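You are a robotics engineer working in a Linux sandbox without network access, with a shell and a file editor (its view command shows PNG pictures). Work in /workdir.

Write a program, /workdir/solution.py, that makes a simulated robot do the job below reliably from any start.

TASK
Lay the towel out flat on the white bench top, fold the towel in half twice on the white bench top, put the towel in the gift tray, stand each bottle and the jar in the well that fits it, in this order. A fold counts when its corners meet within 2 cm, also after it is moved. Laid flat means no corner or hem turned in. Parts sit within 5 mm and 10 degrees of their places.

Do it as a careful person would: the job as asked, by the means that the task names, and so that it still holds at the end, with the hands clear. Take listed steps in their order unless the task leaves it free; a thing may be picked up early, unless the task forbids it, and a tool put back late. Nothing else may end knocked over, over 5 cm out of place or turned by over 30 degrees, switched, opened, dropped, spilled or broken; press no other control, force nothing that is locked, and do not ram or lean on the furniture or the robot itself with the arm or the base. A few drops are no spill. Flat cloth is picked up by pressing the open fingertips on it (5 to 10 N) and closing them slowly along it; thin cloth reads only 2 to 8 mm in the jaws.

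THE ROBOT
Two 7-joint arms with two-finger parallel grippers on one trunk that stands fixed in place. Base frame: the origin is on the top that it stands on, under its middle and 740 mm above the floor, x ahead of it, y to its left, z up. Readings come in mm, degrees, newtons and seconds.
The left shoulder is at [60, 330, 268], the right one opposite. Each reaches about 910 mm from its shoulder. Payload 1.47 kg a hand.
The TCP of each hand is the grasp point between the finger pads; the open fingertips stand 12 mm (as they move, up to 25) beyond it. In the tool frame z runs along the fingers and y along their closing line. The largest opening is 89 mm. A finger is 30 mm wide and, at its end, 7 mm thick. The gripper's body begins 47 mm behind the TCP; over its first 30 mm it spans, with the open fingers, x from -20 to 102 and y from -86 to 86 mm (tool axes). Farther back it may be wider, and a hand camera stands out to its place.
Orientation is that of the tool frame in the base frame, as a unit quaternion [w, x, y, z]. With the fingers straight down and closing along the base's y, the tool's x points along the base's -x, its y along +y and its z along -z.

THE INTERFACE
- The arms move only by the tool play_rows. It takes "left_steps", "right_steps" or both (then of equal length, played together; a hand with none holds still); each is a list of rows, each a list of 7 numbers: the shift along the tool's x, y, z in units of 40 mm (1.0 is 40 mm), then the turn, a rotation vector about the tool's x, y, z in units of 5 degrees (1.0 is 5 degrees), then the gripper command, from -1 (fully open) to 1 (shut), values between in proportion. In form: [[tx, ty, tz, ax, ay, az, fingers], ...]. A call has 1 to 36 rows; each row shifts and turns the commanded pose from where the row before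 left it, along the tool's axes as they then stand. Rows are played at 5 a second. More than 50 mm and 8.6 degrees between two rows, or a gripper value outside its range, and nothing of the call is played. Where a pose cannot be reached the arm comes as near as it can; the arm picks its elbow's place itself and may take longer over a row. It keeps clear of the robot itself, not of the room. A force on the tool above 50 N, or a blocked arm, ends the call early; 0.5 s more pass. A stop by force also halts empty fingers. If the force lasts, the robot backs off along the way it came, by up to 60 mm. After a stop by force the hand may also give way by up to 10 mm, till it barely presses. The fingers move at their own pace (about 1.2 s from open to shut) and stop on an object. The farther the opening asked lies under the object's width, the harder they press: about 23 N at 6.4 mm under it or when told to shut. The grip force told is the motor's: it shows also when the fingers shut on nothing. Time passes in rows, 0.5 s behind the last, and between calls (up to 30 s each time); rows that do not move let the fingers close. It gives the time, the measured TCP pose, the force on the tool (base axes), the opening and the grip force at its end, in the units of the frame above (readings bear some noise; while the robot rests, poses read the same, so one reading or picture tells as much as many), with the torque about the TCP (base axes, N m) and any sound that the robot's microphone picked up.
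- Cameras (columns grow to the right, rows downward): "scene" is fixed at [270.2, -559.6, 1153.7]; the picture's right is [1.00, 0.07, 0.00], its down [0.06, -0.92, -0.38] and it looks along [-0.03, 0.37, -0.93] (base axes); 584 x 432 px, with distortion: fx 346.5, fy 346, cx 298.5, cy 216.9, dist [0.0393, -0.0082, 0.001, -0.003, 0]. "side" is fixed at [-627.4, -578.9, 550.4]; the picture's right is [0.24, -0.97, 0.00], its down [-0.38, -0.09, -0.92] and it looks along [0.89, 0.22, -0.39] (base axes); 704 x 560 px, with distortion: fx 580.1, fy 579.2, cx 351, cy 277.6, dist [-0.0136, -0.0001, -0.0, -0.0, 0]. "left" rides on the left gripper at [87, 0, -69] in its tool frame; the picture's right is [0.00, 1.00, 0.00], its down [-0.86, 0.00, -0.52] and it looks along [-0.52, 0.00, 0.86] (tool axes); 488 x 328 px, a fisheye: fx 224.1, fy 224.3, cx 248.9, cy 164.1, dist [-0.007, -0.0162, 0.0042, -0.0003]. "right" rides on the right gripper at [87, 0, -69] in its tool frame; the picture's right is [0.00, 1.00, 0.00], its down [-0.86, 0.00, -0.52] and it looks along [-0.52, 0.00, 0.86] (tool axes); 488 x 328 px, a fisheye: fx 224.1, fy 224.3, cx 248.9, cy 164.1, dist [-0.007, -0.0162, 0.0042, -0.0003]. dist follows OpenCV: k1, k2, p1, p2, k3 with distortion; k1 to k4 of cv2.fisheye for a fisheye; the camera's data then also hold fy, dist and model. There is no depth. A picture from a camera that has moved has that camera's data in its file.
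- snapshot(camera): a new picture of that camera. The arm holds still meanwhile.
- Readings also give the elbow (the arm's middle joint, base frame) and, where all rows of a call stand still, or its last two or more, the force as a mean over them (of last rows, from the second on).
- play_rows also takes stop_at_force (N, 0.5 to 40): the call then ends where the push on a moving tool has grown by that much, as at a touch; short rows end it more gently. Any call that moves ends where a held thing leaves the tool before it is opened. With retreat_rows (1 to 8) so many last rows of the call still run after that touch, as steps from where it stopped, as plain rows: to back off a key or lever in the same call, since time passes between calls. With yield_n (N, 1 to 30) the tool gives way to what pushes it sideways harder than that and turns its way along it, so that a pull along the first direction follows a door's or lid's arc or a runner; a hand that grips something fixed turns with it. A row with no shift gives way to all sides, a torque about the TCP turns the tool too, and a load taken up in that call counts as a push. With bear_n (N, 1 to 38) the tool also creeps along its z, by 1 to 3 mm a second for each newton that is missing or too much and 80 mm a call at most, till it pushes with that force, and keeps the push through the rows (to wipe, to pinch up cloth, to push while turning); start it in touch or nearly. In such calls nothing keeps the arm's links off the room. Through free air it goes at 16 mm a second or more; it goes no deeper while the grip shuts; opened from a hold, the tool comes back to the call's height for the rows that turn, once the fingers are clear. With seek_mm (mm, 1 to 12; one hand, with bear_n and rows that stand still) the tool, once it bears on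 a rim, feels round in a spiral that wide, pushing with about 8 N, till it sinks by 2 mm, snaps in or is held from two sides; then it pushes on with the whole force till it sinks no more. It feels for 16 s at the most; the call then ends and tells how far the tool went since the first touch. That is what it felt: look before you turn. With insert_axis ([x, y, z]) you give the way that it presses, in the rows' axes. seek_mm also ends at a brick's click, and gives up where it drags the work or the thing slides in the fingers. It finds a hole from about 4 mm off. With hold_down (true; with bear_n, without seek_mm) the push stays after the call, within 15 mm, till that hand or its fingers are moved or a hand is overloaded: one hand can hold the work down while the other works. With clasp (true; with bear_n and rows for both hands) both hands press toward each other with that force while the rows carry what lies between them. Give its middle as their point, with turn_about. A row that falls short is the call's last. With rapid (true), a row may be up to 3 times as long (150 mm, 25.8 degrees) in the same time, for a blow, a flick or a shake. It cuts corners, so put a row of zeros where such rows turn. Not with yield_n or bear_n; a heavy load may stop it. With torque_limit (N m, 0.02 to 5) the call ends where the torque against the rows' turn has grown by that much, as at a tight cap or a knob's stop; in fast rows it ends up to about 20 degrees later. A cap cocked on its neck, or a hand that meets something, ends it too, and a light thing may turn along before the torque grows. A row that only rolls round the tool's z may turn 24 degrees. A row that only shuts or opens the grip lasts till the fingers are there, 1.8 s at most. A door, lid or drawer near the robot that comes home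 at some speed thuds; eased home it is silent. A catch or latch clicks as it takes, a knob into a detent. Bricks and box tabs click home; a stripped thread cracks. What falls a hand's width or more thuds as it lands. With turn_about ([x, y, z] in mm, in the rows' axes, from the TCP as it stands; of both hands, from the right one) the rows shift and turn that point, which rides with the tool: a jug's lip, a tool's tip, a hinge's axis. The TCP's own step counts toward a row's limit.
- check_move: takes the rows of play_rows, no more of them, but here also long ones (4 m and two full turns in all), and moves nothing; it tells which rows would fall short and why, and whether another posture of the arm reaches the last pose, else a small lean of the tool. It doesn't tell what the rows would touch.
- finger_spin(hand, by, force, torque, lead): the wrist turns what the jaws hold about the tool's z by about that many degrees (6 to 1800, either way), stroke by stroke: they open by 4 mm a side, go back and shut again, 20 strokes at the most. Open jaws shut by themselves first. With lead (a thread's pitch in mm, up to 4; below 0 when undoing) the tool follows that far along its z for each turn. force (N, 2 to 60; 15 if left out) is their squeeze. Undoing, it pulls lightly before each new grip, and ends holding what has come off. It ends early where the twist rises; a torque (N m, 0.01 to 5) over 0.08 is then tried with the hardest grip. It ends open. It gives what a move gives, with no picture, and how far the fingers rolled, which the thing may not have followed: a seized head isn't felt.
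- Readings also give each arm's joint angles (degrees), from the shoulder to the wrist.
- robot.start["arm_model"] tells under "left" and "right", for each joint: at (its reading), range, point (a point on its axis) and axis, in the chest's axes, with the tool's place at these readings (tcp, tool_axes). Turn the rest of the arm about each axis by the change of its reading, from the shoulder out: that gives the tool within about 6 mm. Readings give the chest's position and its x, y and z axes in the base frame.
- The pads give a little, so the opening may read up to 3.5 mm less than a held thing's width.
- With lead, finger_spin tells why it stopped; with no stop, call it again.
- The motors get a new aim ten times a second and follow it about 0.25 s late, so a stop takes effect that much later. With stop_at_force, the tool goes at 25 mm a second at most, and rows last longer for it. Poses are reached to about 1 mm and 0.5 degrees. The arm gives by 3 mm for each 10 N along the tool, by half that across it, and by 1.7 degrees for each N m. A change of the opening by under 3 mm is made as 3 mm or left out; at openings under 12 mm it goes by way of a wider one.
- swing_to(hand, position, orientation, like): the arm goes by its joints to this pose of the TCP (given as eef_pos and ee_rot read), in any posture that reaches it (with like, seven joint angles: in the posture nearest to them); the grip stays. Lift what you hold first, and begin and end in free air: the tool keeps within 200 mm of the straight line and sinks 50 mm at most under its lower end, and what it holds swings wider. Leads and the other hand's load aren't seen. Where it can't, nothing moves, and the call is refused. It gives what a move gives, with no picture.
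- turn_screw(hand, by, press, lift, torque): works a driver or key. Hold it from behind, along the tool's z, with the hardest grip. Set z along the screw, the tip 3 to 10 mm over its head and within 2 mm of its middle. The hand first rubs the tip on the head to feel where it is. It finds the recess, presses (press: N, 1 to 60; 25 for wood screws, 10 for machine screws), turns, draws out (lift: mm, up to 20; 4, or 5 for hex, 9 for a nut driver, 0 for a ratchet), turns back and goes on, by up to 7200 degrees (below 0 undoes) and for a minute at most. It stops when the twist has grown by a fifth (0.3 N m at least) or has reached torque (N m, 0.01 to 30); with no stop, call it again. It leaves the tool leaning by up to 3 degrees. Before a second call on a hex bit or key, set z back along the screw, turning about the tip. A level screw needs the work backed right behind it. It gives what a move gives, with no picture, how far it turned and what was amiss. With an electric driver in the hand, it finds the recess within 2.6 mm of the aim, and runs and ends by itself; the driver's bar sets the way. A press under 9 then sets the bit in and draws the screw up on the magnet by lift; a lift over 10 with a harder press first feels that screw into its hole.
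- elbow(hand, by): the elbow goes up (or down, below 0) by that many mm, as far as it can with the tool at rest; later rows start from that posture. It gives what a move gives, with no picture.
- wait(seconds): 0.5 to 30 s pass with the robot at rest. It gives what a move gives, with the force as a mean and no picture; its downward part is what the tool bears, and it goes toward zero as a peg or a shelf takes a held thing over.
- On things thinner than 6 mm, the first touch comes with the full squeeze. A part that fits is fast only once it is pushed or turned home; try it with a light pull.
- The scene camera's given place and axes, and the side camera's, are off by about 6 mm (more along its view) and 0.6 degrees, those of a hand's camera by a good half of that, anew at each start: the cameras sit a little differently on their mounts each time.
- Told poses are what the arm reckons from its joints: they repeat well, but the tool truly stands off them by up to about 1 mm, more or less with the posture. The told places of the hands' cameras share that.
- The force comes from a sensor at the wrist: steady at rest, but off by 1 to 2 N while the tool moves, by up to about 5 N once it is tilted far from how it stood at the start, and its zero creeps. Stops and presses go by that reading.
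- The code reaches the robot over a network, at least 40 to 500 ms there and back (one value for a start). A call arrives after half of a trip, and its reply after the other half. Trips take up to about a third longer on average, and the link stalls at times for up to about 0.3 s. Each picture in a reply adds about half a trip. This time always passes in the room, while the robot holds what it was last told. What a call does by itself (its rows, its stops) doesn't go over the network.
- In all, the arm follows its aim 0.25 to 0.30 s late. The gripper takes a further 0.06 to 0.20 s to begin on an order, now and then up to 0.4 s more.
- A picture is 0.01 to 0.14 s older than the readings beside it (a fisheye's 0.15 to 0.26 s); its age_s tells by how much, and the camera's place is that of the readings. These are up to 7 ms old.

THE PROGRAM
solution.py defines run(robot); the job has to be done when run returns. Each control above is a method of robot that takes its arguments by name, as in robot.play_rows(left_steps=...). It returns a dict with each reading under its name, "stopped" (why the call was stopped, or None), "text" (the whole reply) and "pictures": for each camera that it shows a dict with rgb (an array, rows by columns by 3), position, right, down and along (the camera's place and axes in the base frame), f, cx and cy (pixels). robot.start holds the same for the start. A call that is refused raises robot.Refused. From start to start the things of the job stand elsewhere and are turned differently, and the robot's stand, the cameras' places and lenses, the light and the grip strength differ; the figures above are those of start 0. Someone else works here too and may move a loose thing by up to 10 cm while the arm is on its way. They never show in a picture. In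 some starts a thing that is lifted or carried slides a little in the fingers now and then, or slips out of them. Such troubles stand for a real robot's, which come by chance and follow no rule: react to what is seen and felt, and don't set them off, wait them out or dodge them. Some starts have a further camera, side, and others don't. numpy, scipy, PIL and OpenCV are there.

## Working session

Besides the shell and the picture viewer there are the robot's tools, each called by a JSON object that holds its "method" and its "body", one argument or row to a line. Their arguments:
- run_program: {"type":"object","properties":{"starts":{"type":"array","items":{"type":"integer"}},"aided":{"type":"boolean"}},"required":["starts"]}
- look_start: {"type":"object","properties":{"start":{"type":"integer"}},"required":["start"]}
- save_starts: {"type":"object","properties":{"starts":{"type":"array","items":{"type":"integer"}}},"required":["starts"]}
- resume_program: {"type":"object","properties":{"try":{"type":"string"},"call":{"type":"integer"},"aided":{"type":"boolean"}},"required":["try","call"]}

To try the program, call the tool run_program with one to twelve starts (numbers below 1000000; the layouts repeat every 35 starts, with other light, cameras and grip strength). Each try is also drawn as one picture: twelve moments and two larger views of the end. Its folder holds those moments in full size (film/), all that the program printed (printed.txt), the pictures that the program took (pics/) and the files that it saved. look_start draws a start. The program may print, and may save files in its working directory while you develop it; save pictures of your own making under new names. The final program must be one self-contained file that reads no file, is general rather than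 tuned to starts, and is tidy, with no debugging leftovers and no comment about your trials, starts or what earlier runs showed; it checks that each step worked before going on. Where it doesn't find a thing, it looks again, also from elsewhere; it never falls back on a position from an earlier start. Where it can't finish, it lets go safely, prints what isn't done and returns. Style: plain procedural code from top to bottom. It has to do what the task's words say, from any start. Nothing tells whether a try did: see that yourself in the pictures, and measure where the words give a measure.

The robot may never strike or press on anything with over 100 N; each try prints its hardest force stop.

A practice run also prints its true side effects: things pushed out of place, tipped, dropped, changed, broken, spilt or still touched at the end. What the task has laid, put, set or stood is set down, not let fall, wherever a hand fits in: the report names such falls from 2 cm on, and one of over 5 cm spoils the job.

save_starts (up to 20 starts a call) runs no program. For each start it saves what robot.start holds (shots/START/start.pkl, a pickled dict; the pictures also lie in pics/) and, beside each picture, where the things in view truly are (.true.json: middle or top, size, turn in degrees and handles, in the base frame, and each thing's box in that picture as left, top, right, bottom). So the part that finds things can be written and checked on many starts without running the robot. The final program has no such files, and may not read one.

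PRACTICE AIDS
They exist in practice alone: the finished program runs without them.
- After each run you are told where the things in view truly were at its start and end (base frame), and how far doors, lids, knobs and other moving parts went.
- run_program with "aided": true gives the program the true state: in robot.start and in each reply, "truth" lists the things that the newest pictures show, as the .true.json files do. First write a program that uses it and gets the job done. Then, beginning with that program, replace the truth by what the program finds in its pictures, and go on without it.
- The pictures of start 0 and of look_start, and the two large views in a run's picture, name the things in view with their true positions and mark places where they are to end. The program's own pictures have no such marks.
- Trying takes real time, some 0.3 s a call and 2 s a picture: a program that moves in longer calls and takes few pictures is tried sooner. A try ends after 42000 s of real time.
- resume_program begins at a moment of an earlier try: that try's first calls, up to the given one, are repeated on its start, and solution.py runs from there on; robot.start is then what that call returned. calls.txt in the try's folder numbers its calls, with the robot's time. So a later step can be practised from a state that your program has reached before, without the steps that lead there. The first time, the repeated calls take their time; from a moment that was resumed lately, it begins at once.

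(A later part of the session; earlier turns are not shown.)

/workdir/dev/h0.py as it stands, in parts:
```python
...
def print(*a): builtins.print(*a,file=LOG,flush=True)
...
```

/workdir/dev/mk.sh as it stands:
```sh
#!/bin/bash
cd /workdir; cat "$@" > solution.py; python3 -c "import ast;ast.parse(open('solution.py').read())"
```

View /workdir/view/a.png

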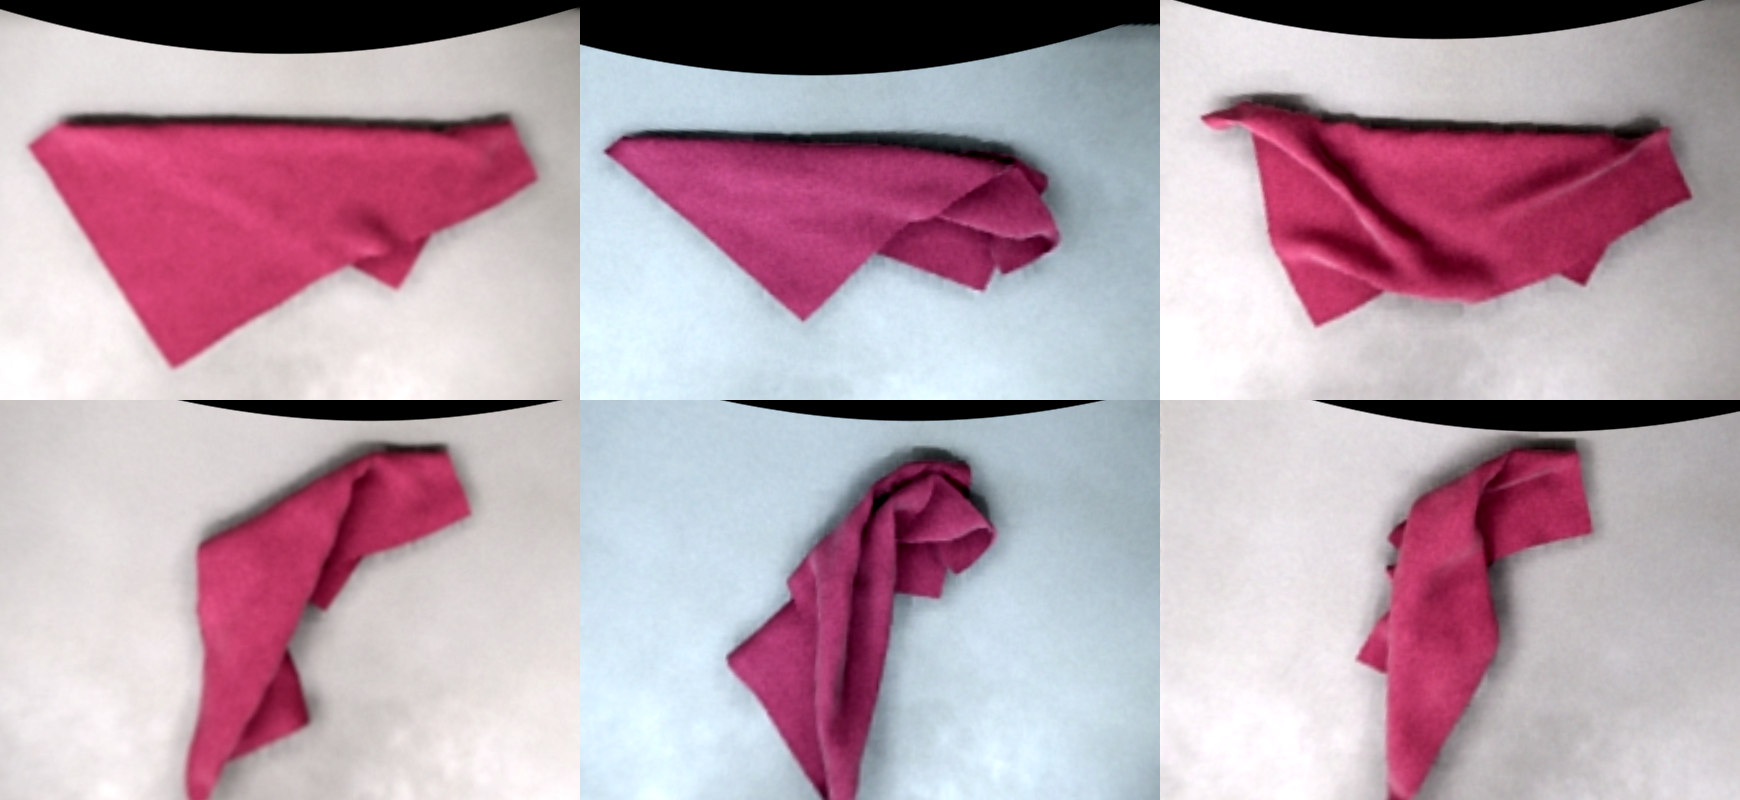

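```bash
cd /workdir
mkdir -p src; cat > src/p0_head.py <<'E'
"""Lay a towel out flat, fold it twice, put it in the gift tray and stand two bottles and a jar in their wells.

Lengths are in mm and angles in degrees, in the base frame. A hand's pose is (x, y, z, yaw, pitch, roll): with pitch and
roll at zero the fingers point down and the tool's x, the side of its camera, points along yaw.
"""
import itertools

import cv2
import numpy as np
from scipy.spatial.transform import Rotation

HANDS = ("left", "right")
OTHER = {"left": "right", "right": "left"}
SIDE = {"left": 1, "right": -1}
SHOULDER = {"left": np.array([60.0, 330.0, 268.0]), "right": np.array([60.0, -330.0, 268.0])}
CAMERA_ON_TOOL = np.array([87.0, 0.0, -69.0])
WIDEST = 88.8
# Balls (x, y, z, radius in the tool frame) that enclose the fingers, the body, the wrist and the camera.
HAND_BALLS = np.array([[0, 22, 0, 24], [0, -22, 0, 24], [0, 42, -60, 40], [0, -42, -60, 40], [0, 0, -115, 56],
                       [0, 0, -175, 52], [0, 0, -245, 62], [87, 0, -69, 33], [62, 0, -112, 25]], float)

BENCH_SIZE = (800.0, 1280.0)
TRAY_SIZE = (350.0, 205.0)
TRAY_HEIGHT = 26.0
TOWEL_LONG, TOWEL_SHORT = 440.0, 265.0

# What the program knows so far: the robot, its newest readings, the openings asked for and the places found.
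known = {}


class Trouble(Exception):
    """A step that cannot be done."""


# ---------------------------------------------------------------- plane geometry

def wrap(angle):
    return (angle + 180) % 360 - 180


def unit(v):
    return v / (np.linalg.norm(v) + 1e-9)


def heading(v):
    return float(np.degrees(np.arctan2(v[1], v[0])))


def direction(angle):
    return np.array([np.cos(np.radians(angle)), np.sin(np.radians(angle))])


def to_base(frame, along, across):
    """A point given in a frame (x, y, angle), in the base frame."""
    return np.asarray(frame[:2]) + np.multiply.outer(along, direction(frame[2])) \
        + np.multiply.outer(across, direction(frame[2] + 90))


def to_frame(frame, points):
    d = np.asarray(points)[..., :2] - frame[:2]
    return d @ direction(frame[2]), d @ direction(frame[2] + 90)


E
cat > src/p1_motion.py <<'E'
# ---------------------------------------------------------------- moving the arms

def tool_axes(angles):
    yaw, pitch, roll = np.moveaxis(np.asarray(angles, float), -1, 0)
    return Rotation.from_euler("ZYX", np.stack([yaw, -pitch, roll + 180], -1), degrees=True).as_matrix()


def bearing(hand, point):
    return heading(np.asarray(point[:2]) - SHOULDER[hand][:2])


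def unwound(hand, point, yaw):
    """The value of this yaw that the wrist reaches without passing its end stop."""
    return bearing(hand, point) + wrap(yaw - bearing(hand, point))


def pose_of(hand):
    reading = known["reading"]
    w, x, y, z = reading[hand + "_ee_rot"]
    yaw, pitch, roll = Rotation.from_quat([x, y, z, w]).as_euler("ZYX", degrees=True)
    point = reading[hand + "_eef_pos"]
    by_joints = bearing(hand, point) + SIDE[hand] * reading[hand + "_joint angles"][6]
    return np.array([*point, by_joints + wrap(yaw - by_joints), -pitch, wrap(roll - 180)])


def gap_of(hand):
    return known["reading"][hand + "_finger_gap"]


def force_on(hand):
    reading = known["reading"]
    return np.array(reading.get(hand + "_mean force", reading[hand + "_contact_force"]))


def pose(point, z, yaw, pitch=0.0, roll=0.0):
    return np.array([point[0], point[1], z, yaw, pitch, roll], float)


def at_height(p, z):
    return np.array([p[0], p[1], z, *p[3:]])


def balls_at(poses):
    poses = np.atleast_2d(poses)
    return poses[:, None, :3] + np.einsum("nij,bj->nbi", tool_axes(poses[:, 3:]), HAND_BALLS[:, :3])


def hand_clearance(left_poses, right_poses):
    apart = np.linalg.norm(balls_at(left_poses)[:, :, None] - balls_at(right_poses)[:, None], axis=-1)
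    return (apart - HAND_BALLS[:, 3, None] - HAND_BALLS[:, 3]).min()


def reach_margin(hand, poses):
    """How far these poses are inside the arm's reach and the wrist's range."""
    poses = np.atleast_2d(poses)
    fingers = tool_axes(poses[:, 3:])[:, :, 2]
    flange = poses[:, :3] - 246.6 * fingers - SHOULDER[hand]
    along = (flange * fingers).sum(1)
    wrist = np.hypot(along, np.linalg.norm(flange - along[:, None] * fingers, axis=1) - 76)
    outward = np.degrees(np.arctan2(flange[:, 1], flange[:, 0]))
    return min((645 - wrist).min(), 3 * (wrist - 134).min(), (np.hypot(flange[:, 0], flange[:, 1]) - 140).min(),
               3 * (168 - abs(poses[:, 3] - outward)).min())


def room_margin(hand, poses):
    """How far the hand stays from the wall behind the bench, the mast and the two arms' columns."""
    balls, radii = balls_at(poses), HAND_BALLS[:, 3]
    margin = (BENCH_SIZE[0] / 2 - to_frame(known["bench"], balls)[0] - radii).min()
    margin = min(margin, (np.hypot(balls[..., 0], balls[..., 1]) - 70 - radii).min())
    for arm in HANDS:
        thickness = np.where(balls[..., 2] < 130, 65, 75 if arm == hand else 115)
        margin = min(margin, (np.linalg.norm(balls[..., :2] - SHOULDER[arm][:2], axis=-1) - thickness - radii).min())
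    return margin


def in_rows(ways, step=45.0, turn=8.0):
    """Cut each hand's list of poses into rows of limited length; the hands pass their poses together."""
    count = max(len(way) for way in ways.values())
    ways = {hand: list(way) + [way[-1]] * (count - len(way)) for hand, way in ways.items()}
    rows = {hand: [] for hand in ways}
    for k in range(1, count):
        legs = {hand: way[k] - way[k - 1] for hand, way in ways.items()}
        n = max(int(np.ceil(max(np.linalg.norm(leg[:3]) / step, np.linalg.norm(leg[3:]) / turn, 1)))
                for leg in legs.values())
        for hand, leg in legs.items():
            rows[hand] += [ways[hand][k - 1] + leg * (i + 1) / n for i in range(n)]
    return {hand: np.array(r) for hand, r in rows.items()}


def way_margin(ways):
    """The least margin along planned ways: to the limits of reach, to the room and between the hands."""
    rows = in_rows({hand: [way[0], *way] for hand, way in ways.items()}, 60, 15)
    margin = min(min(reach_margin(hand, r), room_margin(hand, r)) for hand, r in rows.items())
    return min(margin, hand_clearance(rows["left"], rows["right"]) - 15) if len(rows) == 2 else margin


def as_steps(hand, poses, gaps):
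    poses = np.vstack([pose_of(hand), poses])
    axes = tool_axes(poses[:, 3:])
    shifts = np.einsum("nji,nj->ni", axes[:-1], np.diff(poses[:, :3], axis=0)) / 40
    turns = Rotation.from_matrix(axes[:-1].transpose(0, 2, 1) @ axes[1:]).as_rotvec(degrees=True) / 5
    return np.column_stack([shifts, turns, np.clip(1 - 2 * np.asarray(gaps) / WIDEST, -1, 1)]).tolist()


def play(rows, gaps=None, **options):
    """Play up to 36 poses for each hand, with an opening for each. Returns why it stopped early, or None."""
    count = len(next(iter(rows.values())))
    left, right = (rows.get(hand, pose_of(hand)) for hand in HANDS)
    if hand_clearance(left, right) < min(5, hand_clearance(pose_of("left"), pose_of("right")) - 2):
        raise Trouble("the hands would meet")
    gaps = {hand: np.broadcast_to((gaps or {}).get(hand, known["gap"][hand]), count) for hand in rows}
    steps = {hand + "_steps": as_steps(hand, rows[hand], gaps[hand]) for hand in rows}
    known["reading"] = known["robot"].play_rows(**steps, **options)
    known["gap"].update({hand: g[-1] for hand, g in gaps.items()})
    return known["reading"]["stopped"]


def let_slip(stopped):
    return stopped is not None and "left the tool" in stopped


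def move(ways, gaps=None, step=45.0, **options):
    """Move each hand in straight lines through its list of poses. Returns why it stopped early, or None."""
    rows = in_rows({hand: [pose_of(hand), *way] for hand, way in ways.items()}, step)
    while len(next(iter(rows.values()))):
        stopped = play({hand: r[:36] for hand, r in rows.items()}, gaps, **options)
        if stopped:
            return stopped
        rows = {hand: r[36:] for hand, r in rows.items()}
    return None


def go(ways, gaps=None, step=45.0):
    """Move through free air to the end, even if the fingers feel something leave them."""
    stopped = move(ways, gaps, step)
    for _ in range(3):
        if let_slip(stopped):
            stopped = move({hand: rest_of(way, pose_of(hand)) for hand, way in ways.items()}, gaps, step)
    if stopped:
        raise Trouble("an arm was stopped: " + stopped)


def rest_of(way, now):
    """The poses of a way that still lie ahead."""
    for k in range(1, len(way)):
        a, b = way[k - 1][:3], way[k][:3]
        if np.linalg.norm(now[:3] - a) + np.linalg.norm(b - now[:3]) < np.linalg.norm(b - a) + 3:
            return way[k:]
    return way


def set_fingers(gaps, rows=3):
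    play({hand: np.tile(pose_of(hand), (rows, 1)) for hand in gaps},
         {hand: np.linspace(known["gap"][hand], gap, rows + 1)[1:] for hand, gap in gaps.items()})


def way_to(hand, goal, height):
    """Up to a safe height, across, round the arm's own column if need be, and down to the goal."""
    now, column = pose_of(hand), SHOULDER[hand][:2]
    first, last = at_height(now, max(now[2], height)), at_height(goal, max(goal[2], height))
    middle = (first + last) / 2
    least = min(300, (np.linalg.norm(first[:2] - column) + np.linalg.norm(last[:2] - column)) / 2 + 40)
    if np.linalg.norm(middle[:2] - column) < least - 45:
        middle[:2] = column + least * direction((bearing(hand, first) + bearing(hand, last)) / 2)
    return [first, middle, last, goal]


def parked(hand):
    return pose(SHOULDER[hand][:2] + 290 * direction(12 * SIDE[hand]), 380, 12 * SIDE[hand])


def travel(goals, gaps=None, height=170.0):
    """Bring the hands to their goals over everything on the bench; a hand that is in the way goes aside first."""
    def clear(ways):
        rows = in_rows({hand: [pose_of(hand), *ways.get(hand, [pose_of(hand)])] for hand in HANDS})
        return hand_clearance(rows["left"], rows["right"]) > 15

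    def ways_to(some):
        return {hand: way_to(hand, goal, height) for hand, goal in some.items()}

    if clear(ways_to(goals)):
        return go(ways_to(goals), gaps)
    for hand in HANDS:
        aside = ways_to({hand: parked(hand)})
        if clear(aside):
            go(aside)
    go(ways_to(goals), gaps)


E
cat > src/p2_vision.py <<'E'
# ---------------------------------------------------------------- pictures

def picture(camera):
    known["reading"] = known["robot"].snapshot(camera=camera)
    return known["reading"]["pictures"][camera]


def project(pic, points):
    d = np.asarray(points, float) - pic["position"]
    x, y, z, k = d @ pic["right"], d @ pic["down"], d @ pic["along"], pic["dist"]
    if pic["model"] == "fisheye":
        r = np.hypot(x, y) + 1e-9
        theta = np.arctan2(r, z)
        t2 = np.minimum(theta, 1.5) ** 2
        scale = theta * (1 + t2 * (k[0] + t2 * (k[1] + t2 * (k[2] + t2 * k[3])))) / r
        u, v = x * scale, y * scale
    else:
        x, y = (np.clip(c / np.maximum(z, 1e-3), -1.4, 1.4) for c in (x, y))
        r2 = x * x + y * y
        scale = 1 + r2 * (k[0] + r2 * (k[1] + r2 * k[4]))
        u = x * scale + 2 * k[2] * x * y + k[3] * (r2 + 2 * x * x)
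        v = y * scale + k[2] * (r2 + 2 * y * y) + 2 * k[3] * x * y
    return np.stack([u * pic["f"] + pic["cx"], v * pic["fy"] + pic["cy"]], -1)


def sample(pic, image, points, z):
    """The values that an image of this camera shows at points (rows by columns by 2) of a level plane."""
    uv = project(pic, np.concatenate([points, np.full(points.shape[:-1] + (1,), z)], -1)).astype(np.float32)
    return cv2.remap(image, uv[..., 0], uv[..., 1], cv2.INTER_LINEAR)


def grid(centre, half, mm):
    ticks = np.arange(-half, half + mm / 2, mm)
    return np.stack(np.meshgrid(centre[0] + ticks, centre[1] + ticks), -1)


def unhidden(pic):
    """1 where a picture shows the room, 0 on a fisheye's dark rim and on the hand's own open fingers."""
    v, u = np.indices(pic["rgb"].shape[:2])
    seen = (u > 1) & (v > 1) & (u < u.max() - 1) & (v < v.max() - 1)
    if pic["model"] == "fisheye":
        x, y = (u - pic["cx"]) / pic["f"], (v - pic["cy"]) / pic["f"]
        seen &= (np.hypot(x, y) < 1.0) & ((y < 0.09) | ((abs(x) < 0.25) & (y < 0.48)))
    return seen.astype(np.float32)


def balanced(pic):
    """The picture's colours, scaled so that the white bench reads 1."""
    rgb = pic["rgb"].astype(np.float32)
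    pixels = rgb[unhidden(pic) > 0][::5]
    pale = pixels[np.ptp(pixels, axis=1) < 0.25 * pixels.max(1)]
    light = pale.sum(1)
    return rgb / np.median(pale[light >= np.percentile(light, 50)], axis=0)


def view_pose(hand, point, height, yaw):
    """The pose that holds the camera over a point, with that point in the middle of the picture's free part."""
    p = pose(point, height, unwound(hand, point, yaw), 15)
    p[:3] -= tool_axes(p[3:]) @ CAMERA_ON_TOOL
    return p


def look_down(point, height, yaws, hands=HANDS):
    """Take a picture from above a point, with the hand and the yaw that get there best. Returns hand and picture."""
    options = []
    for hand, yaw, back in itertools.product(hands, yaws, (0, 50, 100, 150)):
        over = point + back * unit(np.array([380.0, 0.0]) - point)
        goal = view_pose(hand, over, height, yaw)
        margin = min(reach_margin(hand, goal), room_margin(hand, goal))
        now = pose_of(hand)
        effort = np.linalg.norm(goal[:2] - now[:2]) / 5 + abs(goal[3] - now[3])
        options.append((20 * min(margin, 10) - 4 * back - effort, hand, goal))
    _, hand, goal = max(options, key=lambda option: option[0])
    goals = {hand: goal}
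    if np.linalg.norm(pose_of(OTHER[hand])[:3] - parked(OTHER[hand])[:3]) > 20:
        goals[OTHER[hand]] = parked(OTHER[hand])
    travel(goals, {hand: WIDEST})
    return hand, picture(hand)


E
cat > src/p3_towel_vision.py <<'E'
# ---------------------------------------------------------------- seeing the towel

def resampled(contour):
    """A closed contour with one point a millimetre, running counter-clockwise."""
    if cv2.contourArea(contour.astype(np.float32), True) < 0:
        contour = contour[::-1]
    closed = np.vstack([contour, contour[:1]])
    run = np.concatenate([[0], np.cumsum(np.linalg.norm(np.diff(closed, axis=0), axis=1))])
    at = np.arange(0, run[-1], 1.0)
    return np.column_stack([np.interp(at, run, closed[:, 0]), np.interp(at, run, closed[:, 1])])


def towel_in(pic, centre, half=380, z=3.0, mm=1.0):
    """The towel's outline on a level plane, or None where the picture does not show it."""
    points = grid(centre, half, mm)
    top = sample(pic, balanced(pic), points, z)
    seen = sample(pic, unhidden(pic), points, z) > 0.99
    red, green, blue = np.moveaxis(cv2.GaussianBlur(top, (0, 0), 1.0), -1, 0)
    pink = (red + blue) / 2 - green
    sure = (pink > 0.2 * (red + green + blue + 0.2) / 3) & (red > blue) & (blue > 0.9 * green) & seen
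    count, labels, stats, _ = cv2.connectedComponentsWithStats(sure.astype(np.uint8))
    if count < 2 or stats[1:, cv2.CC_STAT_AREA].max() * mm * mm < 3000:
        return None
    sure = (labels == 1 + stats[1:, cv2.CC_STAT_AREA].argmax()).astype(np.uint8)
    inner = cv2.erode(sure, np.ones((7, 7), np.uint8)).astype(np.float32)
    weight = cv2.GaussianBlur(inner, (0, 0), 6)
    level = cv2.GaussianBlur(pink * inner, (0, 0), 6) / np.maximum(weight, 1e-4)
    mask = ((pink > level / 2) & (weight > 0.003) & seen | (inner > 0)).astype(np.uint8)
    contour = max(cv2.findContours(mask, cv2.RETR_EXTERNAL, cv2.CHAIN_APPROX_NONE)[0], key=cv2.contourArea)[:, 0]
    open_view = cv2.erode(seen.astype(np.uint8), np.ones((7, 7), np.uint8), borderValue=0)
    outline = resampled(points[0, 0] + mm * contour.astype(float))
    return {"outline": outline, "area": cv2.contourArea(outline.astype(np.float32)), "picture": pic,
            "centre": points[mask > 0].mean(0), "whole": open_view[contour[:, 1], contour[:, 0]].all()}


def fitted_line(points):
    middle = points.mean(0)
    way = np.linalg.svd(points - middle, full_matrices=False)[2][0]
    return middle, way * np.sign(way @ (points[-1] - points[0]))


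def crossing(line_a, line_b):
    (p, u), (q, v) = line_a, line_b
    return p + u * np.linalg.lstsq(np.column_stack([u, -v]), q - p, rcond=None)[0][0]


def straight_run(outline, start, sense):
    """How far the outline runs straight on from a corner, and its direction there."""
    length = 20
    for longer in range(30, min(len(outline) // 2, 520), 10):
        points = outline[(start + sense * np.arange(5, longer)) % len(outline)]
        middle, way = fitted_line(points)
        if abs((points - middle) @ [-way[1], way[0]]).max() > 1.5 + 0.015 * longer:
            break
        length = longer
    return length, fitted_line(outline[(start + sense * np.arange(5, min(length, 50))) % len(outline)]), \
        outline[(start + sense * length) % len(outline)]


def shadow_beside(pic, grey, tip, way, outward, length):
    """How much darker the bench is just outside an edge than farther off: a crease throws a shadow, a hem hardly."""
    along = tip + np.arange(8, min(length, 50), 3)[:, None] * way
    profile = np.median(sample(pic, grey, along[:, None] + np.arange(5, 24, 2)[:, None] * outward, 0.0), axis=0)
    return max(0.0, 1 - profile[:2].mean() / max(profile[3:].max(), 1e-3))


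def corners_of(towel):
    """The outline's pointed places, each with how much it looks like one of the towel's own corners (0 to 1)."""
    outline, pic = towel["outline"], towel["picture"]
    grey = balanced(pic)[..., 1].copy()
    ahead, behind = np.roll(outline, -16, 0) - outline, outline - np.roll(outline, 16, 0)
    bend = wrap(np.degrees(np.arctan2(ahead[:, 1], ahead[:, 0]) - np.arctan2(behind[:, 1], behind[:, 0])))
    peaks = (bend > 35) & (bend >= np.max([np.roll(bend, k) for k in range(-14, 15)], axis=0))
    corners = []
    for i in np.nonzero(peaks)[0]:
        runs = [straight_run(outline, i, sense) for sense in (1, -1)]
        ways = [line[1] for _, line, _ in runs]
        angle = wrap(heading(ways[1]) - heading(ways[0]))
        if not 0 < angle < 150:
            continue
        tip = crossing(runs[0][1], runs[1][1])
        blunt = np.linalg.norm(outline - tip, axis=1).min()
        if blunt > 7:
            tip = outline[i]
        shadow = max(shadow_beside(pic, grey, tip, way, direction(heading(way) - 90 * sense), run[0])
                     for way, run, sense in zip(ways, runs, (1, -1)))
        shortest = min(run[0] for run in runs)
        likeness = np.exp(-((angle - 90) / 22) ** 2 - (shadow / 0.16) ** 2 - (max(blunt - 3, 0) / 4) ** 2) \
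            * min(1.0, 0.4 + shortest / 80)
        corners.append({"tip": tip, "inward": heading(ways[0] + ways[1]), "angle": angle, "shadow": shadow,
                        "likeness": likeness, "edges": [(run[0], unit(run[2] - tip)) for run in runs]})
    return corners


def long_axis(outline):
    (_, _), (width, height), angle = cv2.minAreaRect(outline.astype(np.float32))
    return angle if width > height else angle + 90


def search_towel():
    """A rough outline of the towel, from the fixed camera or else from the hands'."""
    middle = known["bench"][:2]
    towel = towel_in(picture("scene"), middle, 760, mm=2.0)
    if towel is None:
        travel({hand: parked(hand) for hand in HANDS})
        towel = towel_in(picture("scene"), middle, 760, mm=2.0)
    for y in (0, 300, -300):
        if towel is None:
            towel = towel_in(look_down(np.array([350.0, y]), 520, (0,))[1], middle, 760, mm=2.0)
    if towel is None:
        raise Trouble("the towel is not to be seen")
    return towel


def look_at_towel(centre=None, axis=90.0, height=490):
    """The towel's whole outline, seen from right above it."""
    towel = None
    for _ in range(4):
        if centre is None:
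            rough = search_towel()
            centre, axis = rough["centre"], long_axis(rough["outline"])
        towel = towel_in(look_down(centre, height, (axis + 90, axis - 90))[1], centre)
        if towel is not None and towel["whole"]:
            break
        centre, axis = (None, axis) if towel is None else (towel["centre"], long_axis(towel["outline"]))
        height += 25
    if towel is None:
        raise Trouble("the towel is not to be seen")
    return towel


E
cat > /tmp/m.py <<'E'
import pickle,glob,sys
src=''.join(open(f).read() for f in sorted(glob.glob('/workdir/src/p[0-3]*.py'))); exec(src)
np.set_printoptions(suppress=True,precision=0)
for d in sorted(glob.glob('runs/005*')):
    for o in pickle.load(open(d+'/obs.pkl','rb')):
        if o['tag'] in('offcentre','kite','pile'):
            t=towel_in(o['cam'],np.array(o['truth']['centre'][:2])); C=np.array(o['truth']['own_corners'])
            print(d[-2:],o['tag'],round(t['area']/o['truth']['lies_open']),t['whole'],end=': ')
            for c in corners_of(t):
                e=np.linalg.norm(C[:,:2]-c['tip'],axis=1)
                if c['likeness']>0.1 or e.min()<15: print('[%s %.2f a%d s%.2f %d/%d]'%('T%d'%e.min() if e.min()<15 else '-',c['likeness'],c['angle'],c['shadow'],c['edges'][0][0],c['edges'][1][0]),end=' ')
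            print()
E
time python3 /tmp/m.py
```

```text
16 pile 116825 True: [T5 0.01 a108 s0.30 30/30] [- 0.29 a86 s0.13 60/60] 
16 kite 113960 True: [- 0.42 a89 s0.14 70/40] [T11 0.06 a77 s0.20 90/30] 
16 offcentre 112608 True: [T2 0.45 a90 s0.13 280/40] [T5 0.74 a92 s0.09 220/280] [T6 0.67 a91 s0.10 70/60] [T7 0.29 a95 s0.17 70/140] 
18 pile 119381 True: [T1 0.18 a96 s0.19 30/50] [- 0.11 a96 s0.20 20/50] [- 0.11 a66 s0.11 100/40] 
18 kite 119743 True: [T5 0.55 a91 s0.12 440/130] [T9 0.17 a73 s0.16 30/30] [- 0.12 a107 s0.16 30/20] 
18 offcentre 113859 True: [T10 0.03 a61 s0.16 270/30] [T5 0.69 a95 s0.09 100/270] [T5 0.40 a93 s0.11 20/120] [- 0.38 a94 s0.12 50/50] 
27 pile 113240 True: [T6 0.65 a96 s0.09 70/50] [T5 0.09 a86 s0.24 90/110] 
27 kite 113868 True: [T1 0.00 a35 s0.34 120/220] [- 0.18 a84 s0.14 30/50] [T1 0.70 a88 s0.08 110/40] 
27 offcentre 114072 True: [T9 0.00 a45 s0.23 20/50] [T4 0.82 a93 s0.07 90/110] [T2 0.54 a97 s0.08 60/30] [T1 0.69 a92 s0.10 70/100] 
real	0m1.775s
user	0m1.447s
sys	0m0.430s
```

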